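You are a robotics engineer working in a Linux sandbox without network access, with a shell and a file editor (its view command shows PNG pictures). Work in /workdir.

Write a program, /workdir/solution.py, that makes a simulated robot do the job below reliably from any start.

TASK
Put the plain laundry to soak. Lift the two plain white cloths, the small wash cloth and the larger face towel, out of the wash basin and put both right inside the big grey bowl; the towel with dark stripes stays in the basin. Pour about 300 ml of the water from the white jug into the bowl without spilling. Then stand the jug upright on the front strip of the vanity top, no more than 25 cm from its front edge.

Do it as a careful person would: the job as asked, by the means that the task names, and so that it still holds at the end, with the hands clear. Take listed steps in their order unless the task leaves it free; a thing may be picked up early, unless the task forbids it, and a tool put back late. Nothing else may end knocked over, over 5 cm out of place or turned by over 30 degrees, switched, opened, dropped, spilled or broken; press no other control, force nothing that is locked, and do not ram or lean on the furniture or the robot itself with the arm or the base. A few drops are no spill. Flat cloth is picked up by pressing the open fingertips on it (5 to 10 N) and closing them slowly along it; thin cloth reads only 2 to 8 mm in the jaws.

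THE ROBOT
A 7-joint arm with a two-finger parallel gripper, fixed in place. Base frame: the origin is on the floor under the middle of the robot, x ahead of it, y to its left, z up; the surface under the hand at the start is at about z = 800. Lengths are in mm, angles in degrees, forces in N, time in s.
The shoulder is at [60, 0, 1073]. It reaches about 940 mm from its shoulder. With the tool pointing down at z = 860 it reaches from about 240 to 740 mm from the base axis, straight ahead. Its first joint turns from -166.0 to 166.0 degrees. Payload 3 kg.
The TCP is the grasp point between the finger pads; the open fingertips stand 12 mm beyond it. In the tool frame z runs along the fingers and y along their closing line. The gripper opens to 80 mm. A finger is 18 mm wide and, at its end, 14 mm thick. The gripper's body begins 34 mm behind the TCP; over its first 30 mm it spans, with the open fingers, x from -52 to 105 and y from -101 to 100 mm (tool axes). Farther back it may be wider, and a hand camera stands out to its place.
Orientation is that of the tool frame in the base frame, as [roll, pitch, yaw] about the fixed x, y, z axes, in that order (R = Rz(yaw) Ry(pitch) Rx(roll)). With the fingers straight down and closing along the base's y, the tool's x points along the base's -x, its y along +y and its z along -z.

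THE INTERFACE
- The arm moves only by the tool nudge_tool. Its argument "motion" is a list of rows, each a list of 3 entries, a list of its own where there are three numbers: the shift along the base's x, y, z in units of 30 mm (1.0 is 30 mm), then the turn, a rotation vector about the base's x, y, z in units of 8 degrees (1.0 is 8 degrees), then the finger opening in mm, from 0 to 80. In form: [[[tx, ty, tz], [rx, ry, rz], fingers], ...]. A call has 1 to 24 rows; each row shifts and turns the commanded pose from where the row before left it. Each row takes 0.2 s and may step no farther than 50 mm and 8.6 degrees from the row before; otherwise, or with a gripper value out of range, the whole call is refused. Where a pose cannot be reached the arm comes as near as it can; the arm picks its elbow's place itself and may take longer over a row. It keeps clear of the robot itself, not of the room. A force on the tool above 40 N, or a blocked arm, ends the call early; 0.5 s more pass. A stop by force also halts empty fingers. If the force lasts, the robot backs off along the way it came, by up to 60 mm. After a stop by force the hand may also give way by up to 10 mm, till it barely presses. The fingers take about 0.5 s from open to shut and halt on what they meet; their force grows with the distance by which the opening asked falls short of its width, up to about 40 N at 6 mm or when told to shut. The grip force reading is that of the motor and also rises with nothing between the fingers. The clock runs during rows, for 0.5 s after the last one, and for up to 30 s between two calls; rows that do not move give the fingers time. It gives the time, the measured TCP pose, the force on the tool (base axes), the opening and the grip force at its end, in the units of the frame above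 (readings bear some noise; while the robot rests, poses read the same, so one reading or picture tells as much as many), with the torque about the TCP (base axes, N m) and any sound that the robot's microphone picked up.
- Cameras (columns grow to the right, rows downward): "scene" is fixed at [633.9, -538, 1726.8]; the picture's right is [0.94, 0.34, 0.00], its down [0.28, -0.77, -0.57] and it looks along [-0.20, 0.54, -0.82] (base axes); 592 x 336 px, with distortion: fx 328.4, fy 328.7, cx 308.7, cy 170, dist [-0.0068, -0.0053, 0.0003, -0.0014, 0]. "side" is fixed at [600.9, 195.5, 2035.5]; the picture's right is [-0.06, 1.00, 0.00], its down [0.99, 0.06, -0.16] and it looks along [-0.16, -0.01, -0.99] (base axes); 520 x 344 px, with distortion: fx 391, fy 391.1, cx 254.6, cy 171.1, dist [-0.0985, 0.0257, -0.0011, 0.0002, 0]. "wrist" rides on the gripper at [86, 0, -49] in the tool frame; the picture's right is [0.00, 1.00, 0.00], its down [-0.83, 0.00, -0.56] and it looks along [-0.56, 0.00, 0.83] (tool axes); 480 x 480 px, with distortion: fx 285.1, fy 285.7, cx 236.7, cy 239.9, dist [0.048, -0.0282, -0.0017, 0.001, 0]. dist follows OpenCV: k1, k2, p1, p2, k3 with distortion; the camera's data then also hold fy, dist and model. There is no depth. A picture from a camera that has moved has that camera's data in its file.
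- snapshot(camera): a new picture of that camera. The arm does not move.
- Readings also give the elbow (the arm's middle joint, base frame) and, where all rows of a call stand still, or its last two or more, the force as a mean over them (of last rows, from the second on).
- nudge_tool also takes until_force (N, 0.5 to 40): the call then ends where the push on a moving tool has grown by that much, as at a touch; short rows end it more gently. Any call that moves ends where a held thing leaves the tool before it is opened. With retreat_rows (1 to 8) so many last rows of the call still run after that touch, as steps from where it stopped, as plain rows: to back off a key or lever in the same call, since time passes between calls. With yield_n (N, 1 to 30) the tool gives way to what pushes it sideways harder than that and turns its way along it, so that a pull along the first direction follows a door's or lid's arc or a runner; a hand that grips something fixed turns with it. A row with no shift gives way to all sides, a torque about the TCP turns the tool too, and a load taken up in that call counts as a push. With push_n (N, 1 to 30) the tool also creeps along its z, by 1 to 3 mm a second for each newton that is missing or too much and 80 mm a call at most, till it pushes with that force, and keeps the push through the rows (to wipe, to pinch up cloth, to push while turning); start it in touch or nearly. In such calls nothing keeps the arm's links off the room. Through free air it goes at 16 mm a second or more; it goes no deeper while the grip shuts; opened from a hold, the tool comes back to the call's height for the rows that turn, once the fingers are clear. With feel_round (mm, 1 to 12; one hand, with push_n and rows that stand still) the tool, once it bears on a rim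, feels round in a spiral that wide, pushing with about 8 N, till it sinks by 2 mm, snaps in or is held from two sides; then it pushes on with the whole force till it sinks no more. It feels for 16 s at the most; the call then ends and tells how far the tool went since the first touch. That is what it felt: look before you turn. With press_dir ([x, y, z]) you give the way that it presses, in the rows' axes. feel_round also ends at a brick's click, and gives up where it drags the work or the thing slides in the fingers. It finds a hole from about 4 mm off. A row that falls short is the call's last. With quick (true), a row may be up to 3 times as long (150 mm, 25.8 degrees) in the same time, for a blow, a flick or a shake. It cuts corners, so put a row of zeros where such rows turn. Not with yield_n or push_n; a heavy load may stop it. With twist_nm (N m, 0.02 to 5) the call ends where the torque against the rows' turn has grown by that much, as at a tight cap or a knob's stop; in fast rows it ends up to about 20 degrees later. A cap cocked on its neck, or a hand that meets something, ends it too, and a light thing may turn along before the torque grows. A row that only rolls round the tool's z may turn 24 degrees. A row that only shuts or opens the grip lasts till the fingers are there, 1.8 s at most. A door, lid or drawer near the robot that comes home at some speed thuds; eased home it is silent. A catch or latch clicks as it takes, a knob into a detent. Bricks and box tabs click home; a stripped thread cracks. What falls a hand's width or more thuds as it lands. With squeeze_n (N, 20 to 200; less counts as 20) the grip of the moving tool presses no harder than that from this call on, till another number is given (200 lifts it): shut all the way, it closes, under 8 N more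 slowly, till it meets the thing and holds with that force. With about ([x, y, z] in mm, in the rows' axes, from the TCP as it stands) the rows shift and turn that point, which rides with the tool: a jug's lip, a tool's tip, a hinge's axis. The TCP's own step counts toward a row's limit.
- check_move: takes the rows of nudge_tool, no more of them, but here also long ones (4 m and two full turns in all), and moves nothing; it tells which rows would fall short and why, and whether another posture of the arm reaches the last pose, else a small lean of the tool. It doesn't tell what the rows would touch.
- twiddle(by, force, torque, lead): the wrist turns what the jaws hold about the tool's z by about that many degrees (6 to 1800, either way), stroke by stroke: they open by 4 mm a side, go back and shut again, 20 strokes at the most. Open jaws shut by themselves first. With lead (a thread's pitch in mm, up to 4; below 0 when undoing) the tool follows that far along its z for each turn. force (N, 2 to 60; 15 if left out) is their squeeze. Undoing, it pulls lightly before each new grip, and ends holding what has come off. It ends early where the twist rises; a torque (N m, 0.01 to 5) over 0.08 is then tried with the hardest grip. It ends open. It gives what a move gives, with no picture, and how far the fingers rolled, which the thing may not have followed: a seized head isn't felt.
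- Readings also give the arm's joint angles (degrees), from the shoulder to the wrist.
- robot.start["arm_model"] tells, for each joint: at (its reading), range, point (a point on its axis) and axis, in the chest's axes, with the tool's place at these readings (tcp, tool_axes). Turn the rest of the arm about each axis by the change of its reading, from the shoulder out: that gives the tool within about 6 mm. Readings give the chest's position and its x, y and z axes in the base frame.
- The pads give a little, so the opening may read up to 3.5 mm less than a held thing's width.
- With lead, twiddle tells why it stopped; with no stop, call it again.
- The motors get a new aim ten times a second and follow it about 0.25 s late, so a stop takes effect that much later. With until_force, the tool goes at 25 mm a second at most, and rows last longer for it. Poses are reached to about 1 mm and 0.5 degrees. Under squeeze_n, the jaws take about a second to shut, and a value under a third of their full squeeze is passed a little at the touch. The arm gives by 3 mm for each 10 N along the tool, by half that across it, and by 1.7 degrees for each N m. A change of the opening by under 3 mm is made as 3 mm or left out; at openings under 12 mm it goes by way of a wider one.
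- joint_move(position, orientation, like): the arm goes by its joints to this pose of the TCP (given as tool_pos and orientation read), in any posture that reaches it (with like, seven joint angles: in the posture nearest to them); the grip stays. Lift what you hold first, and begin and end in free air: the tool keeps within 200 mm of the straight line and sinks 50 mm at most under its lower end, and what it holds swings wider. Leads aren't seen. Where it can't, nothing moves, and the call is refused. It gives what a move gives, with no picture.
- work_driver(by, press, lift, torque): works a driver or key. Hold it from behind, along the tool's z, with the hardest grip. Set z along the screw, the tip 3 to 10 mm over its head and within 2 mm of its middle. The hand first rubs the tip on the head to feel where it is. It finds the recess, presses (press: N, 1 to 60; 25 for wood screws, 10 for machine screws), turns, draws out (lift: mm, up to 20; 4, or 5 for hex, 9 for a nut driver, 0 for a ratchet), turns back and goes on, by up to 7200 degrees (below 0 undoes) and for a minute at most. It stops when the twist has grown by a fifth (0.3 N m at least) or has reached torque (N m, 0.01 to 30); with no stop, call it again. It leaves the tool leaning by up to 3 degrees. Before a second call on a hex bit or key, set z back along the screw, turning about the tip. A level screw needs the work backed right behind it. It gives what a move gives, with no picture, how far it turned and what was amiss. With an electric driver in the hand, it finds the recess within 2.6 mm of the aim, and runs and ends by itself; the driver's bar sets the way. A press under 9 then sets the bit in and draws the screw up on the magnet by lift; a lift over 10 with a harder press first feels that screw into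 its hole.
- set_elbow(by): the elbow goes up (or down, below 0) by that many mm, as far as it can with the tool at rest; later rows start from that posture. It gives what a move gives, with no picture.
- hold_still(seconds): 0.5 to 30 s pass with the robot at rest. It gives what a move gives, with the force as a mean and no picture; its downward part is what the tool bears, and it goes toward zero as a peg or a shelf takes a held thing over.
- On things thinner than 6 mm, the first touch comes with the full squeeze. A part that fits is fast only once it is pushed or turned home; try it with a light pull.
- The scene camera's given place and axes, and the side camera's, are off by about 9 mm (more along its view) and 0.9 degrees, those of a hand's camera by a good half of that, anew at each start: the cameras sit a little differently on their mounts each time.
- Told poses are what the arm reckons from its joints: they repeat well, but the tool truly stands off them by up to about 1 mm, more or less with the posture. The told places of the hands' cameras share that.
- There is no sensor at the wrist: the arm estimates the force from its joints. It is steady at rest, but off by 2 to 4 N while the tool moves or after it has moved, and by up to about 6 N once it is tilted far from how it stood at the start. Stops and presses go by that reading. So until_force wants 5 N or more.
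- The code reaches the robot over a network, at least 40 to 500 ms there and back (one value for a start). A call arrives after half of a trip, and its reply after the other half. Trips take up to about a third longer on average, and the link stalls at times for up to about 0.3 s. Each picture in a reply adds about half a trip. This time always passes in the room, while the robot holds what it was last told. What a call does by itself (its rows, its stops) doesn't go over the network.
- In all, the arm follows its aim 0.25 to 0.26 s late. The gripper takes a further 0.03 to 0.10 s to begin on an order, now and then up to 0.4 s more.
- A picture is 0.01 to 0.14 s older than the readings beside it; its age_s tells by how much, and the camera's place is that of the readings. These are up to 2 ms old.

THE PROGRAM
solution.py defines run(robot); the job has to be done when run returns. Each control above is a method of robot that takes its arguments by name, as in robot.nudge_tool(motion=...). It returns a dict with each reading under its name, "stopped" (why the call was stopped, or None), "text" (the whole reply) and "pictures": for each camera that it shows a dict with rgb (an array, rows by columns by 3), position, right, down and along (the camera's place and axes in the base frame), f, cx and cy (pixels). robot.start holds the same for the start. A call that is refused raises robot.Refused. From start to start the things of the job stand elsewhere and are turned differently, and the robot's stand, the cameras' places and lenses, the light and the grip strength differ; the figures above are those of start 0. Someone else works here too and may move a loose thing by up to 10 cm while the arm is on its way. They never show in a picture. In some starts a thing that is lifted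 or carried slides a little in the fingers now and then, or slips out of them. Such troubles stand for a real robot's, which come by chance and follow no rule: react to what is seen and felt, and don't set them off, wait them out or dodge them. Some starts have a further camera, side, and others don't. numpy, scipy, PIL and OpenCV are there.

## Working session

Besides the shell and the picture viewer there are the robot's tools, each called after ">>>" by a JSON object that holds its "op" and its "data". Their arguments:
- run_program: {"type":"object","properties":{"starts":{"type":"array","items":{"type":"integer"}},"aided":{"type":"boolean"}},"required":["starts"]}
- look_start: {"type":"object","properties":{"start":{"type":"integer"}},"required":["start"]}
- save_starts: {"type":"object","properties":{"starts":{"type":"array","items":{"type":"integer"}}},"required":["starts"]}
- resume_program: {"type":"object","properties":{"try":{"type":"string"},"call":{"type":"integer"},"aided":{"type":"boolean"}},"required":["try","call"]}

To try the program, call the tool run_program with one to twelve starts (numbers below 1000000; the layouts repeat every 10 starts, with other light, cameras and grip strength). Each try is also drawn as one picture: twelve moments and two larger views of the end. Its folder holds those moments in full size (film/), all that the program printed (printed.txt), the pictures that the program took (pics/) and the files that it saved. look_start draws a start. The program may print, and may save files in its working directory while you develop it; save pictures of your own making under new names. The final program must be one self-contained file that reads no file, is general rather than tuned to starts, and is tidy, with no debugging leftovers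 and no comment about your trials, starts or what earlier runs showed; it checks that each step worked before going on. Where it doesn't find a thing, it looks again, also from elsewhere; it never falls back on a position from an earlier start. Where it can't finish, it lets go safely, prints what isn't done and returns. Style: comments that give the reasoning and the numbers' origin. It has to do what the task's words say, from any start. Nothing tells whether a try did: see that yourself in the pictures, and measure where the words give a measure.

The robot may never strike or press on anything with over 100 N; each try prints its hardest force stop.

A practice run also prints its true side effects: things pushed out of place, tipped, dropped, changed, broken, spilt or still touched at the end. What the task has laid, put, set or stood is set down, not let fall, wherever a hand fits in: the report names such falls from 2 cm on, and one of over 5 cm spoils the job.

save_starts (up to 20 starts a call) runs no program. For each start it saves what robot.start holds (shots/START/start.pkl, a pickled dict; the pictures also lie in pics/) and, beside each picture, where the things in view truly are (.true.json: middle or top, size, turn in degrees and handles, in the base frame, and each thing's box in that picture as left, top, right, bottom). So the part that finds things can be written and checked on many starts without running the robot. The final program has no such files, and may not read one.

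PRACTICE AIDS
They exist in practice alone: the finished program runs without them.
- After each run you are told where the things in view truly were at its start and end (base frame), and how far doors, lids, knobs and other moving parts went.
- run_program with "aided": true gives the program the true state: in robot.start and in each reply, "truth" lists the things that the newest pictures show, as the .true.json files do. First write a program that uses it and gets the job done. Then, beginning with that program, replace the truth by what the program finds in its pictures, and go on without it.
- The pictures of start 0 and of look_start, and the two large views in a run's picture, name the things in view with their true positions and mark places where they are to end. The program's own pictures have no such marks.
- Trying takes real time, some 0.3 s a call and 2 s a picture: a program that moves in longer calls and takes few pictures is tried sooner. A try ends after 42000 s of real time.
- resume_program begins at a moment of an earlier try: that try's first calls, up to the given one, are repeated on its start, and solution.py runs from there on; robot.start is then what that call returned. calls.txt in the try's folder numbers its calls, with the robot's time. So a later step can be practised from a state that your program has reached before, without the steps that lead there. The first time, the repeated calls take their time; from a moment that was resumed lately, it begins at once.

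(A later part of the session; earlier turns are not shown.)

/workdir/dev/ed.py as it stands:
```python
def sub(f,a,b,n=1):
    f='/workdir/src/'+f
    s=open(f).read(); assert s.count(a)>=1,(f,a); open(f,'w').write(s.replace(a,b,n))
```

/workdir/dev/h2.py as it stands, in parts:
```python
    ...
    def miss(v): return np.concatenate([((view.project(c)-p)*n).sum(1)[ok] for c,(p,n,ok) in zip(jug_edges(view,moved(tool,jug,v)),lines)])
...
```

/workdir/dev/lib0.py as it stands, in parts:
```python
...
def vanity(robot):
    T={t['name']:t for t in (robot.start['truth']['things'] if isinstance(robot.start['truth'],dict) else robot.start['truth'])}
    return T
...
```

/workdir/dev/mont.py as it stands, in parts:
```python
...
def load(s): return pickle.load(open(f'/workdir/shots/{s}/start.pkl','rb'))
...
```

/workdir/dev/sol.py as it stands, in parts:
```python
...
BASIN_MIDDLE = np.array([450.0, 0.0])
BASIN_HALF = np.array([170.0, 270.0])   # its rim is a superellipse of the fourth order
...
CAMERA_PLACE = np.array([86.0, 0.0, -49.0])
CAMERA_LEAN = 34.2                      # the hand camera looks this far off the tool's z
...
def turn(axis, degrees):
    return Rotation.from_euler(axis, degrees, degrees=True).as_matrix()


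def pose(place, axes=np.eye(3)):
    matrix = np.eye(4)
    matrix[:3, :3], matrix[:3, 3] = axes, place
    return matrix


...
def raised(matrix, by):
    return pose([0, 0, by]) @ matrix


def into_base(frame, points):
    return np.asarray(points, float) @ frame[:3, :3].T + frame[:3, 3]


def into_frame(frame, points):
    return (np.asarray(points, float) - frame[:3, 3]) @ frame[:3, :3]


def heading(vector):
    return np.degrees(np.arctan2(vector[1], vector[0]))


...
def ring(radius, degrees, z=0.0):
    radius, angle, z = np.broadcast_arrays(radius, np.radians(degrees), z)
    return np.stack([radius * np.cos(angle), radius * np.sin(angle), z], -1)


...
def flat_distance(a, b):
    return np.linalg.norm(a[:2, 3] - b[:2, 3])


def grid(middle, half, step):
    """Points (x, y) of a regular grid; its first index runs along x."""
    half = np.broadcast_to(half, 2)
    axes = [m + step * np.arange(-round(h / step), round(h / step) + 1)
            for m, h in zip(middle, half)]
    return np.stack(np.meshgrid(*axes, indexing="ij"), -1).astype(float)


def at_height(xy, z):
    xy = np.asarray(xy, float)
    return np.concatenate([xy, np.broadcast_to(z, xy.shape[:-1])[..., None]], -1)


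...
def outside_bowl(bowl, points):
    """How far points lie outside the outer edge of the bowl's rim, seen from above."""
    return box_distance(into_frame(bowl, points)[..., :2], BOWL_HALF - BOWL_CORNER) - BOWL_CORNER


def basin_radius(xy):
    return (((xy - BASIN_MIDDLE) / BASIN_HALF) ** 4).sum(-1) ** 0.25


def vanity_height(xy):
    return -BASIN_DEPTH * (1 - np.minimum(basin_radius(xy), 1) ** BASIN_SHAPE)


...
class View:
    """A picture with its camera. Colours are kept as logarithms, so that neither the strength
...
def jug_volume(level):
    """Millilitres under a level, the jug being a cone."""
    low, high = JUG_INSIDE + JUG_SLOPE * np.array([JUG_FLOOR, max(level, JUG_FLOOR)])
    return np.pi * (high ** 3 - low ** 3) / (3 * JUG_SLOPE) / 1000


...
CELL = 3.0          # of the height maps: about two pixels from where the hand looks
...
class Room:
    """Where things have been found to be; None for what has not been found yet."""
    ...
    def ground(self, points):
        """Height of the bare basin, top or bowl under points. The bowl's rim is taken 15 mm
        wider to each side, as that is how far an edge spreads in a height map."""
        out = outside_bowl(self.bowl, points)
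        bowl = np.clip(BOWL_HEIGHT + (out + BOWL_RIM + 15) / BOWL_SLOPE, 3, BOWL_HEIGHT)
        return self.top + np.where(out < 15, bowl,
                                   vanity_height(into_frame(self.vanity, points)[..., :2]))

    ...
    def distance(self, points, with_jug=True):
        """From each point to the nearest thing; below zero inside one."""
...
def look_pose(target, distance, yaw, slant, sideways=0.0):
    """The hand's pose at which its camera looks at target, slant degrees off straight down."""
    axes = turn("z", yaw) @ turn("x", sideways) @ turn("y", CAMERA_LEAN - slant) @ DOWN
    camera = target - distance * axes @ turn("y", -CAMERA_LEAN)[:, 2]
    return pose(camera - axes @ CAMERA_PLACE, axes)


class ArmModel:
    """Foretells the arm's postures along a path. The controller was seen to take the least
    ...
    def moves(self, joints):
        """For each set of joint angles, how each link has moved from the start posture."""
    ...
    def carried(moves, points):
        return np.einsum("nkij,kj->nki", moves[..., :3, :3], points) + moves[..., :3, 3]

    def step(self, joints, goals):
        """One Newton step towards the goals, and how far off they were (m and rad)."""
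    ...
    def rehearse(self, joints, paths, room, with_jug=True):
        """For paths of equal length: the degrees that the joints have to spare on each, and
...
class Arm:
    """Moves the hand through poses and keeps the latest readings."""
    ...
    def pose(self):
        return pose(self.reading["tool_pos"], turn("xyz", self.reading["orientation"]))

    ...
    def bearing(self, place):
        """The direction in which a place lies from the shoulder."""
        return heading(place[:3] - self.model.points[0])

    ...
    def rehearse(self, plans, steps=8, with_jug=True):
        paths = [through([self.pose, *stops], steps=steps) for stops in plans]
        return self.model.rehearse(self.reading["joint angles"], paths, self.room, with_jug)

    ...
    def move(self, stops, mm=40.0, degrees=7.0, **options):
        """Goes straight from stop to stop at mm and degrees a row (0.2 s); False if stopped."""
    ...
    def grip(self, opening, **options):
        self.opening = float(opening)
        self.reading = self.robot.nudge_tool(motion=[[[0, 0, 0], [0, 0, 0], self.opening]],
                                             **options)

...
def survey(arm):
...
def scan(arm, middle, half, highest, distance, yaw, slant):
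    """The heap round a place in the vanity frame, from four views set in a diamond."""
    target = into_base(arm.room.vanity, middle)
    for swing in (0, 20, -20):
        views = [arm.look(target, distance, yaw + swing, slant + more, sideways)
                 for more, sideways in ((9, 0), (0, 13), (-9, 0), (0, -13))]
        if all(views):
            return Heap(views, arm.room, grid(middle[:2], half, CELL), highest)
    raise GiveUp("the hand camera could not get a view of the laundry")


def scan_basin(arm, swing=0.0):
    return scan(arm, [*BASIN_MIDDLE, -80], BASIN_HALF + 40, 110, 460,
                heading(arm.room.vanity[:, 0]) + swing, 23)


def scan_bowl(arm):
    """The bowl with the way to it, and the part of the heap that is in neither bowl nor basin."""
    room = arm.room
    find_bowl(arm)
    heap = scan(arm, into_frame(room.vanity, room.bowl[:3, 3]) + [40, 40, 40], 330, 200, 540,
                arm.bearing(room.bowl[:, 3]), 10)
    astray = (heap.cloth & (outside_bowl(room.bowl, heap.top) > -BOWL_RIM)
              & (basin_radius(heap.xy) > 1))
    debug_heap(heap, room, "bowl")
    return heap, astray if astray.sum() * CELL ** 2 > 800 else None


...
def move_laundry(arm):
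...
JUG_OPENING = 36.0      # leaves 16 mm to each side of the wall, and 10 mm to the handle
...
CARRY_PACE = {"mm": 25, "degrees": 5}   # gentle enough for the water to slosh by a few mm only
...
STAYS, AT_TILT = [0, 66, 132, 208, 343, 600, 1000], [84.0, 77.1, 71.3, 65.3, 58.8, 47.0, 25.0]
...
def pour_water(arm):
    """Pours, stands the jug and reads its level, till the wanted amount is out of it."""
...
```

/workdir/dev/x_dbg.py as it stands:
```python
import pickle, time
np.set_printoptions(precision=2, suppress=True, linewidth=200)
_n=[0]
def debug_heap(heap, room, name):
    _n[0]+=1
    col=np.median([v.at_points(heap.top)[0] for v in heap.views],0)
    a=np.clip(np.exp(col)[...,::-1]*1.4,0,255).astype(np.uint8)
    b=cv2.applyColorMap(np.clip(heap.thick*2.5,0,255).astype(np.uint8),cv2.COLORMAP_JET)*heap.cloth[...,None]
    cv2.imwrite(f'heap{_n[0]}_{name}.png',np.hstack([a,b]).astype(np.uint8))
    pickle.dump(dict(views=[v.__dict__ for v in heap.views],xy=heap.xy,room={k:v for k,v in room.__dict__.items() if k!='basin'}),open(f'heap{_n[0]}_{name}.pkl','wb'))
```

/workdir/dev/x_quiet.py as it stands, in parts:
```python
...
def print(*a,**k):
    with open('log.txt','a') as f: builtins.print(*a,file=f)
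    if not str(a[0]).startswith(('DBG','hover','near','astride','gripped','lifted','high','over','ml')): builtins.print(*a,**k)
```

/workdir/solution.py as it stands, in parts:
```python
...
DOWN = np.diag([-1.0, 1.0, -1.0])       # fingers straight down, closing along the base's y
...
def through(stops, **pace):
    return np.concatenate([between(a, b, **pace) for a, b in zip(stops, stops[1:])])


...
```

>>> {"op": "run_program", "data": {"starts": [10,12,16,17,19]}}

```text
start 10: the program crashed; ended at 63 s after 35 calls; force stops 0; side effects: none; picture: runs/008_start10/film.png
truly, at the start (base frame, mm): small wash cloth middle [757.0, 257.0, 721.0], its own corners [[728.0, 151.0, 764.0], [799.0, 206.0, 728.0], [744.0, 366.0, 700.0], [779.0, 371.0, 698.0]], 26% lying open; soaking bowl middle [438.0, -58.0, 880.0], turned -89.0 degrees; white face towel middle [745.0, 305.0, 727.0], its own corners [[851.0, 358.0, 762.0], [753.0, 374.0, 711.0], [608.0, 283.0, 724.0], [623.0, 344.0, 716.0]], 21% lying open; white jug middle [416.0, 364.0, 877.0], turned -131.0 degrees; front strip of the vanity top top [383.0, 191.0, 805.0], turned -89.0 degrees
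truly, at the end (base frame, mm): small wash cloth middle [757.0, 257.0, 721.0], its own corners [[728.0, 151.0, 764.0], [799.0, 206.0, 728.0], [744.0, 366.0, 700.0], [779.0, 371.0, 698.0]], 26% lying open; soaking bowl middle [438.0, -58.0, 880.0], turned -89.0 degrees; white face towel middle [745.0, 305.0, 727.0], its own corners [[851.0, 358.0, 762.0], [753.0, 374.0, 711.0], [608.0, 283.0, 724.0], [623.0, 344.0, 716.0]], 21% lying open; white jug middle [416.0, 364.0, 877.0], turned -131.0 degrees; dryer cord middle [714.0, 741.0, 1120.0]; tap lever middle [905.0, 407.0, 962.0], turned to -0.0 degrees (shut 0.0, open 25.0); hair dryer middle [701.0, 735.0, 1206.0], turned -89.0 degrees; dryer plug middle [569.0, 781.0, 1256.0], turned 1.0 degrees; tap swivel middle [935.0, 389.0, 937.0], turned to 31.0 degrees (shut -45.0, open 45.0); striped hand towel middle [702.0, 430.0, 712.0], its own corners [[822.0, 433.0, 722.0], [806.0, 387.0, 710.0], [790.0, 502.0, 716.0], [706.0, 486.0, 726.0]], 18% lying open; hand wash bottle middle [950.0, 651.0, 944.0], turned -75.0 degrees
truly, parts that move: tap lever turns from 0 (shut) to 25 (open) degrees: -0 at the start, -0 to -0 on the way, -0 at the end; tap swivel turns from -45 (shut) to 45 (open) degrees: 31 at the start, 31 to 31 on the way, 31 at the end
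Traceback (most recent call last):
  File "solution.py", line 1380, in run
    move_laundry(arm)
    ~~~~~~~~~~~~^^^^^
  File "solution.py", line 1164, in move_laundry
    heap = scan_basin(arm)
  File "solution.py", line 1044, in scan_basin
    return scan(arm, [*BASIN_MIDDLE, -80], BASIN_HALF + 40, 110, 460,
  File "solution.py", line 1040, in scan
    raise GiveUp("the hand camera could not get a view of the laundry")
<run_path>.GiveUp: the hand camera could not get a view of the laundry

start 12: the program crashed; ended at 46 s after 34 calls; force stops 0; side effects: none; picture: runs/008_start12/film.png
truly, at the start (base frame, mm): small wash cloth middle [852.0, 84.0, 724.0], its own corners [[814.0, -19.0, 767.0], [890.0, 29.0, 732.0], [849.0, 194.0, 704.0], [884.0, 195.0, 702.0]], 26% lying open; soaking bowl middle [507.0, -203.0, 884.0], turned -94.0 degrees; white face towel middle [845.0, 133.0, 731.0], its own corners [[955.0, 176.0, 766.0], [859.0, 201.0, 715.0], [707.0, 122.0, 728.0], [726.0, 182.0, 720.0]], 21% lying open; white jug middle [527.0, 242.0, 881.0], turned 90.0 degrees; front strip of the vanity top top [475.0, 50.0, 809.0], turned -94.0 degrees
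truly, at the end (base frame, mm): small wash cloth middle [852.0, 84.0, 724.0], its own corners [[814.0, -19.0, 767.0], [890.0, 29.0, 732.0], [849.0, 194.0, 704.0], [884.0, 195.0, 702.0]], 26% lying open; soaking bowl middle [507.0, -203.0, 884.0], turned -94.0 degrees; white face towel middle [845.0, 133.0, 731.0], its own corners [[955.0, 176.0, 766.0], [859.0, 201.0, 715.0], [707.0, 122.0, 728.0], [726.0, 182.0, 720.0]], 21% lying open; white jug middle [527.0, 242.0, 881.0], turned 90.0 degrees; front strip of the vanity top top [475.0, 50.0, 809.0], turned -94.0 degrees; dryer switch middle [805.0, 546.0, 1194.0], slid to -0.0 (shut 0.0, open 12.0); dryer cord middle [851.0, 570.0, 1124.0]; tap lever middle [1013.0, 220.0, 966.0], turned to -0.0 degrees (shut 0.0, open 25.0); hair dryer middle [838.0, 564.0, 1209.0], turned -94.0 degrees; tap swivel middle [1041.0, 200.0, 940.0], turned to 31.0 degrees (shut -45.0, open 45.0); striped hand towel middle [812.0, 261.0, 715.0], its own corners [[932.0, 253.0, 725.0], [913.0, 209.0, 714.0], [907.0, 325.0, 720.0], [821.0, 316.0, 730.0]], 18% lying open; hand wash bottle middle [1078.0, 459.0, 948.0], turned -80.0 degrees
truly, parts that move: dryer switch slides from 0 (shut) to 12 (open) mm: -0 at the start, -0 to -0 on the way, -0 at the end; tap lever turns from 0 (shut) to 25 (open) degrees: -0 at the start, -0 to -0 on the way, -0 at the end; tap swivel turns from -45 (shut) to 45 (open) degrees: 31 at the start, 31 to 31 on the way, 31 at the end
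Traceback (most recent call last):
  File "solution.py", line 1380, in run
    move_laundry(arm)
    ~~~~~~~~~~~~^^^^^
  File "solution.py", line 1164, in move_laundry
    heap = scan_basin(arm)
  File "solution.py", line 1044, in scan_basin
    return scan(arm, [*BASIN_MIDDLE, -80], BASIN_HALF + 40, 110, 460,
  File "solution.py", line 1040, in scan
    raise GiveUp("the hand camera could not get a view of the laundry")
<run_path>.GiveUp: the hand camera could not get a view of the laundry

start 16: the program crashed; ended at 46 s after 34 calls; force stops 0; side effects: none; picture: runs/008_start16/film.png
truly, at the start (base frame, mm): small wash cloth middle [605.0, 528.0, 725.0], its own corners [[651.0, 428.0, 768.0], [670.0, 516.0, 733.0], [526.0, 603.0, 705.0], [549.0, 629.0, 703.0]], 26% lying open; soaking bowl middle [563.0, 81.0, 885.0], turned -49.0 degrees; white face towel middle [566.0, 558.0, 732.0], its own corners [[613.0, 666.0, 767.0], [528.0, 615.0, 716.0], [475.0, 452.0, 729.0], [447.0, 509.0, 721.0]], 21% lying open; white jug middle [254.0, 463.0, 882.0], turned 83.0 degrees; front strip of the vanity top top [361.0, 238.0, 810.0], turned -49.0 degrees; dryer plug middle [124.0, 809.0, 1261.0], turned 41.0 degrees; hair dryer middle [256.0, 858.0, 1210.0], turned -49.0 degrees; dryer cord middle [262.0, 871.0, 1125.0]
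truly, at the end (base frame, mm): small wash cloth middle [605.0, 528.0, 725.0], its own corners [[651.0, 428.0, 768.0], [670.0, 516.0, 733.0], [526.0, 603.0, 705.0], [549.0, 629.0, 703.0]], 26% lying open; soaking bowl middle [563.0, 81.0, 885.0], turned -49.0 degrees; white face towel middle [566.0, 558.0, 732.0], its own corners [[613.0, 666.0, 767.0], [528.0, 615.0, 716.0], [475.0, 452.0, 729.0], [447.0, 509.0, 721.0]], 21% lying open; white jug middle [254.0, 463.0, 882.0], turned 83.0 degrees; dryer cord middle [262.0, 871.0, 1125.0]; hair dryer middle [256.0, 858.0, 1210.0], turned -49.0 degrees; tap lever middle [623.0, 738.0, 967.0], turned to -0.0 degrees (shut 0.0, open 25.0); dryer plug middle [124.0, 809.0, 1261.0], turned 41.0 degrees; hand wash pump middle [496.0, 947.0, 1079.0], slid to -0.0 (shut 0.0, open 11.0); tap swivel middle [657.0, 744.0, 941.0], turned to 31.0 degrees (shut -45.0, open 45.0); striped hand towel middle [452.0, 625.0, 716.0], its own corners [[542.0, 704.0, 726.0], [560.0, 659.0, 715.0], [474.0, 737.0, 721.0], [419.0, 670.0, 731.0]], 18% lying open; hand wash bottle middle [501.0, 953.0, 949.0], turned -35.0 degrees; empty soap sachet middle [432.0, 959.0, 810.0], its own corners [[379.0, 956.0, 811.0], [457.0, 912.0, 810.0], [485.0, 962.0, 810.0], [408.0, 1005.0, 812.0]], 100% lying open
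truly, parts that move: tap lever turns from 0 (shut) to 25 (open) degrees: -0 at the start, -0 to -0 on the way, -0 at the end; tap swivel turns from -45 (shut) to 45 (open) degrees: 31 at the start, 31 to 31 on the way, 31 at the end; hand wash pump slides from 0 (shut) to 11 (open) mm: -0 at the start, -0 to -0 on the way, -0 at the end
Traceback (most recent call last):
  File "solution.py", line 1380, in run
    move_laundry(arm)
    ~~~~~~~~~~~~^^^^^
  File "solution.py", line 1164, in move_laundry
    heap = scan_basin(arm)
  File "solution.py", line 1044, in scan_basin
    return scan(arm, [*BASIN_MIDDLE, -80], BASIN_HALF + 40, 110, 460,
  File "solution.py", line 1040, in scan
    raise GiveUp("the hand camera could not get a view of the laundry")
<run_path>.GiveUp: the hand camera could not get a view of the laundry

start 17: the program crashed; ended at 58 s after 34 calls; force stops 0; side effects: none; picture: runs/008_start17/film.png
truly, at the start (base frame, mm): small wash cloth middle [393.0, 704.0, 722.0], its own corners [[456.0, 614.0, 765.0], [460.0, 704.0, 730.0], [301.0, 763.0, 702.0], [320.0, 793.0, 700.0]], 26% lying open; soaking bowl middle [434.0, 257.0, 882.0], turned -39.0 degrees; white face towel middle [349.0, 726.0, 729.0], its own corners [[376.0, 841.0, 764.0], [301.0, 776.0, 713.0], [279.0, 606.0, 726.0], [241.0, 656.0, 718.0]], 21% lying open; white jug middle [160.0, 538.0, 879.0], turned 153.0 degrees; front strip of the vanity top top [207.0, 374.0, 807.0], turned -39.0 degrees
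truly, at the end (base frame, mm): small wash cloth middle [393.0, 704.0, 722.0], its own corners [[456.0, 614.0, 765.0], [460.0, 704.0, 730.0], [301.0, 763.0, 702.0], [320.0, 793.0, 700.0]], 26% lying open; soaking bowl middle [434.0, 257.0, 882.0], turned -39.0 degrees; white face towel middle [349.0, 726.0, 729.0], its own corners [[376.0, 841.0, 764.0], [301.0, 776.0, 713.0], [279.0, 606.0, 726.0], [241.0, 656.0, 718.0]], 21% lying open; white jug middle [160.0, 538.0, 879.0], turned 153.0 degrees; front strip of the vanity top top [207.0, 374.0, 807.0], turned -39.0 degrees; dryer cord middle [-8.0, 979.0, 1122.0]; tap lever middle [372.0, 914.0, 964.0], turned to -0.0 degrees (shut 0.0, open 25.0); hair dryer middle [-11.0, 964.0, 1207.0], turned -39.0 degrees; tap swivel middle [405.0, 926.0, 939.0], turned to 31.0 degrees (shut -45.0, open 45.0); striped hand towel middle [225.0, 771.0, 714.0], its own corners [[299.0, 866.0, 724.0], [325.0, 825.0, 712.0], [226.0, 885.0, 718.0], [184.0, 810.0, 728.0]], 18% lying open; hand wash bottle middle [212.0, 1103.0, 946.0], turned -25.0 degrees
truly, parts that move: tap lever turns from 0 (shut) to 25 (open) degrees: -0 at the start, -0 to -0 on the way, -0 at the end; tap swivel turns from -45 (shut) to 45 (open) degrees: 31 at the start, 31 to 31 on the way, 31 at the end
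Traceback (most recent call last):
  File "solution.py", line 1380, in run
    move_laundry(arm)
    ~~~~~~~~~~~~^^^^^
  File "solution.py", line 1164, in move_laundry
    heap = scan_basin(arm)
  File "solution.py", line 1044, in scan_basin
    return scan(arm, [*BASIN_MIDDLE, -80], BASIN_HALF + 40, 110, 460,
  File "solution.py", line 1040, in scan
    raise GiveUp("the hand camera could not get a view of the laundry")
<run_path>.GiveUp: the hand camera could not get a view of the laundry

start 19: the program crashed; ended at 49 s after 34 calls; force stops 0; side effects: none; picture: runs/008_start19/film.png
truly, at the start (base frame, mm): small wash cloth middle [564.0, -539.0, 711.0], its own corners [[463.0, -583.0, 754.0], [551.0, -604.0, 719.0], [641.0, -461.0, 691.0], [667.0, -485.0, 689.0]], 26% lying open; soaking bowl middle [118.0, -489.0, 871.0], turned -140.0 degrees; white face towel middle [595.0, -500.0, 718.0], its own corners [[702.0, -550.0, 753.0], [653.0, -463.0, 702.0], [491.0, -408.0, 715.0], [548.0, -381.0, 707.0]], 21% lying open; white jug middle [361.0, -190.0, 868.0], turned 31.0 degrees; front strip of the vanity top top [278.0, -290.0, 796.0], turned -140.0 degrees; patterned pull-over jacket middle [589.0, -626.0, 1388.0], its own corners (two of the hem, then the upper outer ends) [[761.0, -474.0, 1061.0], [396.0, -768.0, 1060.0], [382.0, -778.0, 1637.0], [796.0, -488.0, 1631.0]], the middle of its top edge [593.0, -632.0, 1762.0], 12% lying open
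truly, at the end (base frame, mm): small wash cloth middle [564.0, -539.0, 711.0], its own corners [[463.0, -583.0, 754.0], [551.0, -604.0, 719.0], [641.0, -461.0, 691.0], [667.0, -485.0, 689.0]], 26% lying open; soaking bowl middle [118.0, -489.0, 871.0], turned -140.0 degrees; white face towel middle [595.0, -500.0, 718.0], its own corners [[702.0, -550.0, 753.0], [653.0, -463.0, 702.0], [491.0, -408.0, 715.0], [548.0, -381.0, 707.0]], 21% lying open; white jug middle [361.0, -190.0, 868.0], turned 31.0 degrees; front strip of the vanity top top [278.0, -290.0, 796.0], turned -140.0 degrees; dryer cord middle [914.0, -202.0, 1111.0]; hair dryer middle [900.0, -196.0, 1196.0], turned -140.0 degrees; tap lever middle [774.0, -561.0, 953.0], turned to -0.0 degrees (shut 0.0, open 25.0); dryer plug middle [854.0, -64.0, 1247.0], turned -50.0 degrees; hand wash pump middle [985.0, -438.0, 1065.0], slid to -0.0 (shut 0.0, open 11.0); tap swivel middle [779.0, -595.0, 927.0], turned to 31.0 degrees (shut -45.0, open 45.0); striped hand towel middle [664.0, -388.0, 702.0], its own corners [[741.0, -480.0, 712.0], [696.0, -496.0, 701.0], [776.0, -412.0, 707.0], [710.0, -356.0, 717.0]], 18% lying open; hand wash bottle middle [992.0, -443.0, 935.0], turned -126.0 degrees; empty soap sachet middle [998.0, -374.0, 796.0], its own corners [[996.0, -321.0, 797.0], [951.0, -398.0, 796.0], [1000.0, -427.0, 796.0], [1045.0, -351.0, 798.0]], 100% lying open
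truly, parts that move: tap lever turns from 0 (shut) to 25 (open) degrees: -0 at the start, -0 to -0 on the way, -0 at the end; tap swivel turns from -45 (shut) to 45 (open) degrees: 31 at the start, 31 to 31 on the way, 31 at the end; hand wash pump slides from 0 (shut) to 11 (open) mm: -0 at the start, -0 to -0 on the way, -0 at the end
Traceback (most recent call last):
  File "solution.py", line 1380, in run
    move_laundry(arm)
    ~~~~~~~~~~~~^^^^^
  File "solution.py", line 1164, in move_laundry
    heap = scan_basin(arm)
  File "solution.py", line 1044, in scan_basin
    return scan(arm, [*BASIN_MIDDLE, -80], BASIN_HALF + 40, 110, 460,
  File "solution.py", line 1040, in scan
    raise GiveUp("the hand camera could not get a view of the laundry")
<run_path>.GiveUp: the hand camera could not get a view of the laundry
```

```bash
cd /workdir && nproc && cat > dev/mock.py <<'E'
"kinematic dry run: perception is replaced by the truth"
import os; os.environ['OMP_NUM_THREADS']='1'; os.environ['OPENBLAS_NUM_THREADS']='1'
import sys,copy,pickle,traceback; sys.path.insert(0,'/workdir/dev')
import sol; from sol import *
cv2.setNumThreads(1)
D=pickle.load(open('/workdir/runs/006_start0/basin.pkl','rb'))
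_r=Room(); [setattr(_r,k,D[k]) for k in('top','bowl','jug','vanity')]
sol.print=lambda *a,**k:None
RealHeap=sol.Heap
H0=RealHeap([View(p,D['mount'],True) for p in D['pics'][5:]],_r,grid(BASIN_MIDDLE,BASIN_HALF+40,CELL),110)
STARTS=[pickle.load(open(f'/workdir/shots/{s}/start.pkl','rb')) for s in range(10)]
class Fake:
    class Refused(Exception): pass
    def __init__(s,seed):
        g=s.g=np.random.default_rng(seed); s.start=STARTS[seed%10]; s.m=ArmModel(s.start)
        s.q=np.array(s.start['joint angles'],float); s.cmd=pose(s.start['tool_pos'],turn('xyz',s.start['orientation'])); s.t=0; s.w=80.
        yaw=g.uniform(-52,52); sh=np.array([g.uniform(-295,-185),g.uniform(-400,-150),g.uniform(263,283)])
        w=s.world=Room(); w.vanity=pose(s.m.points[0],turn('z',yaw))@pose(-sh); w.top=w.vanity[2,3]
        w.bowl=w.vanity@pose([178,-443,0],turn('z',90))
        if seed%4==3: w.bowl=w.vanity@pose([178+g.uniform(-30,40),-443+g.uniform(-90,60),0],turn('z',90+g.uniform(-20,20)))
        while True:
            j=[g.uniform(55,236),g.uniform(-170,120),0]; w.jug=w.vanity@pose(j,turn('z',g.uniform(-180,180)))
            if outside_bowl(w.bowl,w.jug[:3,3])>100: break
        s.desc='yaw %.0f sh %s jug %s %.0f'%(yaw,sh.round(),np.round(j),heading(w.jug[:,0])-yaw)
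        s.held=None; s.cloths=0; s.ml=400; s.worst=99; s.spare=99; s.notes=[]; s.calls=0
    def read(s,stopped=None):
        T=s.tool(); return {'time':round(s.t,1),'tool_pos':T[:3,3],'orientation':Rotation.from_matrix(T[:3,:3]).as_euler('xyz',degrees=True),'width':s.w,'joint angles':s.q.copy(),'stopped':stopped}
    def tool(s): return s.m.moves(s.q[None])[0,6]@s.m.tool
    def hold_still(s,seconds): s.t+=seconds; return s.read()
    def joint_move(s,position,orientation,like):
        s.cmd=pose(position,turn('xyz',orientation)); q=np.array(like,float)[None]
        for _ in range(40): q,miss=s.m.step(q,s.cmd[None])
        s.q=q[0]; s.t+=3; s.notes.append('JM@%.0f'%s.t); return s.read()
    def nudge_tool(s,motion,**k):
        assert 1<=len(motion)<=24; s.calls+=1
        for d,r,f in motion:
            assert np.linalg.norm(d)*30<=50 and np.linalg.norm(r)*8<=8.6,(d,r)
            s.cmd=pose(s.cmd[:3,3]+np.array(d)*30,Rotation.from_rotvec(np.array(r)*8,degrees=True).as_matrix()@s.cmd[:3,:3]); q=s.q[None]
            for _ in range(4): q,miss=s.m.step(q,s.cmd[None]); q=np.clip(q,s.m.range[:,0],s.m.range[:,1])
            s.q=q[0]; s.t+=0.2
            sp=np.minimum(s.q-s.m.range[:,0],s.m.range[:,1]-s.q)
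            if sp.min()<s.spare: s.spare=sp.min(); s.sj=(sp.argmin()+1,round(s.t))
            if miss[0]>0.02: s.cmd=s.tool(); s.notes.append('short@%.0f'%s.t); return s.read('short')
            balls=s.m.carried(s.m.moves(q)[:,s.m.carriers],s.m.balls)
            gp=(s.world.distance(balls,not isinstance(s.held,np.ndarray))-s.m.radii).min()
            if gp<s.worst: s.worst=gp; s.wt=s.t
            if isinstance(s.held,np.ndarray):
                s.world.jug=s.tool()@np.linalg.inv(s.held); s.ml=min(s.ml,np.interp(-np.degrees(np.arccos(min(s.world.jug[2,2],1))),np.negative(AT_TILT),STAYS))
            if f==0 and s.held is None:
                s.held=np.linalg.inv(s.world.jug)@s.tool() if flat_distance(s.tool(),s.world.jug)<70 else 'cloth'; s.w=4.6
            elif f>0:
                if isinstance(s.held,str): s.cloths+=1
                elif s.held is not None: s.world.jug[2,3]=s.world.top
                s.held=None; s.w=f
        s.t+=0.8; return s.read()
    def snapshot(s,camera):
        s.t+=0.3; C=s.tool()@pose(CAMERA_PLACE,turn('y',-CAMERA_LEAN)@turn('z',90))
        return {'pictures':{camera:dict(rgb=np.zeros((8,8,3),np.uint8),position=C[:3,3],right=C[:3,0],down=C[:3,1],along=C[:3,2],f=285,cx=240,cy=240)}}
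def one(seed):
    R=Fake(seed); w=R.world; out=[]
    sol.print=lambda *a,**k: out.append(' '.join(map(str,a)))
    sol.debug_heap=lambda *a:None
    sol.match_bowl=lambda v,m,r:(0.8,pose([*w.bowl[:2,3],m[2]],w.bowl[:3,:3]))
    sol.match_jug=lambda v,m,*a,**k:(0.8-abs(m[2]-w.top)/1000,np.r_[w.jug[:2,3],m[2]])
    sol.match_front_edge=lambda v,b:(900,w.vanity@pose([0,into_frame(w.vanity,b[:3,3])[1],b[2,3]-w.top]))
    sol.match_basin=lambda v,e:(0.6,raised(w.vanity,e[2,3]-w.top))
    sol.fit_rim=lambda v,f,y,m,fr:(w.jug.copy(),np.ones(6)*1e-6,0.6)
    sol.jug_heading=lambda v,f:(0.7,heading(w.jug[:,0]))
    lv=np.arange(3,140,.1); sol.water_line=lambda v,j:np.interp(R.ml,[jug_volume(l) for l in lv],lv)
    sol.fit_hold=lambda v,hand,hold:(np.linalg.inv(w.jug)@R.tool(),0.8)
    class FH(RealHeap):
        def __init__(s,views,room,xy,highest):
            s.views,s.frame,s.xy=views,room.vanity,xy; bare=into_base(room.vanity,at_height(xy,vanity_height(xy))); x,y=xy[...,0],xy[...,1]
            if xy.shape==H0.xy.shape:
                th=H0.thick*(basin_radius(xy)<0.93)*(x>340)
                if R.cloths>=1: th=th*(y>-40)*(np.hypot(x-482,y-39)<135)
                if R.cloths==1: th=np.maximum(th,27*np.exp(-((x-500)/30)**2)*(abs(y+140)<100))
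            else: th=80*np.exp(-(np.linalg.norm((bare-w.bowl[:3,3])[...,:2],axis=-1)/55)**2)*(R.cloths>0)
            s.cloth=th>10; s.thick=th*s.cloth; s.top=at_height(bare[...,:2],room.ground(bare)+s.thick)
        def stripes(s): return into_base(s.frame,[482,39,-76]) if s.xy.shape==H0.xy.shape else None
    sol.Heap=FH
    look=Arm.look
    def lk(self,*a,**k):
        v=look(self,*a,**k)
        if v is None: R.notes.append('nolook%s@%.0f'%(np.round([a[1],*a[3:]]).astype(int).tolist(),R.t))
        return v
    Arm.look=lk
    try: sol.run(R); err=' / '.join(o for o in out if not o.startswith('DBG'))
    except Exception as e: err=traceback.format_exc()[-500:]
    Arm.look=look
    ok=R.cloths==2 and abs(R.ml-100)<10 and R.held is None and R.worst>4 and 'Not done' not in err and 'Traceback' not in err and 'Error' not in err
    return ok,seed,R.desc,'t %.0f gap %.0f@%.0f spare %.0f %s'%(R.t,R.worst,R.wt,R.spare,tuple(map(int,R.sj))),R.notes,err if not ok else '',out,R.t,R.spare
if __name__=='__main__':
    import multiprocessing as mp
    a,b=int(sys.argv[1]),int(sys.argv[2])
    with mp.Pool() as p: res=p.map(one,range(a,b),1)
    if b-a==1: print('\n'.join(res[0][6]))
    for r in [r for r in res if not r[0] or r[4] or b-a==1][:14]: print(*r[:4],r[4][:4],r[5])
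    print(sum(r[0] for r in res),'of',len(res),'mean t',np.mean([r[7] for r in res]),'spare<1:',sum(r[8]<1 for r in res))
E
cat > src/h_run.py <<'E'
# ------------------------------------------------------------------------------------------
# The job
# ------------------------------------------------------------------------------------------

def let_go(arm):
    """Puts what is still held back where it was taken, and lifts the hand clear of everything."""
    level = arm.room.top + 330
    if arm.holding:
        back = arm.taken_at
        level = max(level, arm.pose[2, 3])
        arm.move([raised(p, level - p[2, 3]) for p in (arm.pose, back)], **CARRY_PACE)
        arm.move([raised(arm.pose, back[2, 3] - 5 - arm.pose[2, 3])], mm=20, until_force=8)
        arm.grip(JUG_OPENING)
    if arm.pose[2, 3] < level - 50:
        arm.move([raised(arm.pose, level - 50 - arm.pose[2, 3])], mm=20)


def run(robot):
    arm = Arm(robot, Room())
    still_to_do = ["the plain cloths into the bowl", "300 ml poured, the jug on the front strip"]
    try:
        survey(arm)
        move_laundry(arm)
        del still_to_do[0]
        print(f"The plain laundry is soaking in {pour_water(arm):.0f} ml of water.")
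    except (GiveUp, robot.Refused) as reason:
        print(f"Not done or not confirmed: {'; '.join(still_to_do)}. Reason: {reason}.")
    let_go(arm)
E
cat src/*.py dev/x_dbg.py > dev/sol.py; python - <<'E'
import sys; sys.path.insert(0,'/workdir/dev')
from mock import *
for seed in (0,1,2):
  R=Fake(seed); arm=Arm(R,R.world); print(R.desc)
  for d,tx in((460,450),(420,450),(460,430)):
    ps=[[look_pose(into_base(R.world.vanity,[tx,-20,-80]),d,heading(R.world.vanity[:,0]),sl,sd)] for sl,sd in((14,0),(18,0),(21,0),(27,13),(27,-13),(36,0))]
    sp,g=arm.rehearse(ps,30); print(d,tx,sp.round(),g[:,-1].round())
E
```

```text
2
yaw 14 sh [-265. -390.  263.] jug [202.  95.   0.] 38
460 450 [-99. -99.  -1.  59. -99.  59.] [ 70.  77.  78. 140. 109. 134.]
420 450 [-99. -99.  -2.  59. -99.  59.] [ 41.  63.  64. 122.  88. 102.]
460 430 [-99. -99.  21.  59.  -2.  59.] [ 63.  76.  98. 144. 107. 134.]
yaw 1 sh [-190. -364.  282.] jug [111. -47.   0.] 118
460 450 [21. 41. 51. 53. 44. 47.] [  5.  47.  78. 140. 107. 131.]
420 450 [24. 42. 51. 52. 44. 47.] [ -5.  34.  63. 122. 115. 103.]
460 430 [32. 48. 57. 51. 49. 45.] [ 25.  66.  98. 144. 107. 131.]
yaw -25 sh [-262. -196.  265.] jug [164.  41.   0.] -112
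460 450 [ 2. 35. 48. 46. 51. 45.] [  5.  47.  78. 140. 102. 131.]
420 450 [ 9. 36. 48. 46. 50. 44.] [ -4.  34.  64. 122. 104.  99.]
460 430 [23. 43. 50. 46. 50. 44.] [ 25.  67.  98. 144. 107. 131.]
```

```bash
cd /workdir && python - <<'E'
import sys; sys.path.insert(0,'dev')
from ed import sub
sub('f_laundry.py','''        views = [arm.look(target, distance, yaw + swing, slant + more, sideways)
                 for more, sideways in ((9, 0), (0, 13), (-9, 0), (0, -13))]
''','''        views = [arm.look(target + ring(ahead, yaw + swing), distance, yaw + swing, slant, sideways)
                 for ahead, sideways in ((-75, 0), (0, 13), (60, 0), (0, -13))]
''')
sub('f_laundry.py','+ swing, 23)','+ swing, 28)')
sub('f_laundry.py','''arm.bearing(room.bowl[:, 3]), 10)''','''arm.bearing(room.bowl[:, 3]), 14)''')
E
cat src/*.py dev/x_dbg.py > dev/sol.py; time python dev/mock.py 0 40
```

```text
True 0 yaw 14 sh [-265. -390.  263.] jug [202.  95.   0.] 38 t 184 gap 10@135 spare 25 (2, 39) ['nolook[430, 12]@6'] 
False 16 yaw 7 sh [-248. -376.  270.] jug [ 210. -157.    0.] 109 t 42 gap 87@33 spare 14 (4, 9) [] Not done or not confirmed: the plain cloths into the bowl; 300 ml poured, the jug on the front strip. Reason: the arm cannot both take the jug and tilt it over the bowl.
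False 18 yaw -10 sh [-216. -330.  265.] jug [231.  -6.   0.] 52 t 35 gap 87@34 spare 22 (4, 10) [] Not done or not confirmed: the plain cloths into the bowl; 300 ml poured, the jug on the front strip. Reason: there is no free way to the cloth.
False 19 yaw -8 sh [-193. -332.  264.] jug [153. -80.   0.] 150 t 216 gap -1@118 spare 1 (1, 141) [] The plain laundry is soaking in 300 ml of water.
False 20 yaw -23 sh [-244. -370.  273.] jug [ 129. -149.    0.] -144 t 178 gap 10@158 spare 4 (4, 11) [] Not done or not confirmed: the plain cloths into the bowl; 300 ml poured, the jug on the front strip. Reason: the jug stands in the arm's way to the cloth.
False 21 yaw 29 sh [-228. -223.  265.] jug [169. 114.   0.] -28 t 106 gap 10@89 spare 18 (4, 9) [] Not done or not confirmed: the plain cloths into the bowl; 300 ml poured, the jug on the front strip. Reason: there is no free way to the cloth.
True 23 yaw 20 sh [-224. -368.  265.] jug [94. 38.  0.] -11 t 222 gap 10@170 spare 0 (3, 141) ['nolook[400, 20]@111', 'nolook[500, 15]@111', 'nolook[240, 27]@114', 'nolook[240, 27]@124'] 
False 24 yaw -18 sh [-250. -256.  273.] jug [157.  -5.   0.] 135 t 168 gap 10@152 spare 11 (4, 11) [] Not done or not confirmed: the plain cloths into the bowl; 300 ml poured, the jug on the front strip. Reason: the jug stands in the arm's way to the cloth.
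False 29 yaw -47 sh [-239. -270.  268.] jug [  78. -164.    0.] -38 t 107 gap -35@96 spare 6 (4, 11) [] Not done or not confirmed: the plain cloths into the bowl; 300 ml poured, the jug on the front strip. Reason: the hand cannot get to where the cloth belongs.
False 35 yaw -17 sh [-245. -166.  282.] jug [219.  65.   0.] 146 t 201 gap 10@182 spare 16 (4, 11) [] Not done or not confirmed: the plain cloths into the bowl; 300 ml poured, the jug on the front strip. Reason: the jug stands in the arm's way to the cloth.
False 36 yaw -33 sh [-251. -177.  271.] jug [179. -22.   0.] 13 t 137 gap 10@120 spare 8 (4, 11) [] Not done or not confirmed: the plain cloths into the bowl; 300 ml poured, the jug on the front strip. Reason: there is no free way to the cloth.
False 38 yaw -1 sh [-268. -220.  276.] jug [ 224. -159.    0.] 121 t 41 gap 87@32 spare 13 (4, 10) [] Not done or not confirmed: the plain cloths into the bowl; 300 ml poured, the jug on the front strip. Reason: the arm cannot both take the jug and tilt it over the bowl.
False 39 yaw 0 sh [-236. -366.  269.] jug [ 96. 103.   0.] 60 t 146 gap 15@85 spare 0 (3, 132) ['nolook[400, 20]@117', 'nolook[500, 15]@117', 'nolook[500, 15]@117', 'nolook[500, 15]@117'] Not done or not confirmed: the plain cloths into the bowl; 300 ml poured, the jug on the front strip. Reason: the jug and its water level could not be measured.
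29 of 40 mean t 173.97999999999902 spare<1: 4
real	2m25.393s
user	4m11.835s
sys	0m1.436s
```

```bash
cd /workdir && cat > dev/x_elbow.py <<'E'
def run(robot):
    room = Room(); arm = Arm(robot, room)
    def P(r,b): return pose(ring(r,b,1150.),turn('z',b)@DOWN)
    def show(tag): print(tag,arm.reading['time'],arm.reading['joint angles'],arm.reading['tool_pos'],arm.reading['stopped'])
    q=np.array(arm.reading['joint angles'])[None]
    for k in range(2):
        stops=[P(680,40),P(680,-40),P(430,-40),P(430,40)]
        for g in through([arm.pose]+stops):
            for _ in range(3): q,_m=arm.model.step(q,g[None])
        arm.move(stops); show('cycle'); print(q.round())
    arm.reading=robot.set_elbow(by=200); show('elbow')
    arm.move(stops); show('cycle')
    q=np.array(arm.reading['joint angles']); q[0]+=q[2]; q[2]=0
    arm.reading=robot.joint_move(position=arm.reading['tool_pos'],orientation=arm.reading['orientation'],like=q.tolist()); show('jm')
E
cat src/*.py dev/x_dbg.py dev/x_elbow.py > solution.py
```

```text
(no output)
```

>>> {"op": "run_program", "data": {"starts": [0], "aided": true}}

```text
start 0: the program ran to its end; ended at 41 s after 11 calls; force stops 0; side effects: none; picture: runs/009_start0/film.png
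truly, at the start (base frame, mm): small wash cloth middle [757.0, 257.0, 716.0], its own corners [[728.0, 151.0, 759.0], [799.0, 206.0, 723.0], [744.0, 366.0, 695.0], [779.0, 371.0, 694.0]], 26% lying open; soaking bowl middle [438.0, -58.0, 875.0], turned -89.0 degrees; white face towel middle [745.0, 305.0, 723.0], its own corners [[851.0, 358.0, 757.0], [753.0, 374.0, 707.0], [608.0, 283.0, 720.0], [623.0, 344.0, 712.0]], 21% lying open; white jug middle [416.0, 364.0, 873.0], turned -131.0 degrees; front strip of the vanity top top [383.0, 191.0, 800.0], turned -89.0 degrees
truly, at the end (base frame, mm): small wash cloth middle [757.0, 257.0, 716.0], its own corners [[728.0, 151.0, 759.0], [799.0, 206.0, 723.0], [744.0, 366.0, 695.0], [779.0, 371.0, 694.0]], 26% lying open; soaking bowl middle [438.0, -58.0, 875.0], turned -89.0 degrees; white face towel middle [745.0, 305.0, 723.0], its own corners [[851.0, 358.0, 757.0], [753.0, 374.0, 707.0], [608.0, 283.0, 720.0], [623.0, 344.0, 712.0]], 21% lying open; white jug middle [416.0, 364.0, 873.0], turned -131.0 degrees; front strip of the vanity top top [383.0, 191.0, 800.0], turned -89.0 degrees
truly, parts that move: body wash pump slides from 0 (shut) to 11 (open) mm: -0 at the start, -0 to -0 on the way, -0 at the end
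cycle 12.0 [33.6, -31.5, 10.3, 137.4, 5.5, 74.0, 0.8] [329.0, 278.2, 1149.5] None
[[ 37. -32.   7. 138.   4.  74.   2.]]
cycle 24.7 [27.8, -32.3, 15.0, 137.2, 8.2, 74.5, -1.6] [328.9, 277.8, 1150.6] None
[[ 33. -32.  10. 138.   6.  74.   1.]]
elbow 25.8 [27.8, -32.5, 14.9, 137.4, 8.3, 74.3, -1.6] [329.1, 277.5, 1150.4] None
cycle 39.6 [22.4, -33.3, 19.5, 137.2, 10.6, 74.8, -3.7] [329.0, 277.8, 1150.3] None
jm 41.1 [38.3, -31.3, 6.4, 137.4, 3.1, 73.8, 3.2] [329.5, 277.5, 1150.6] None
```

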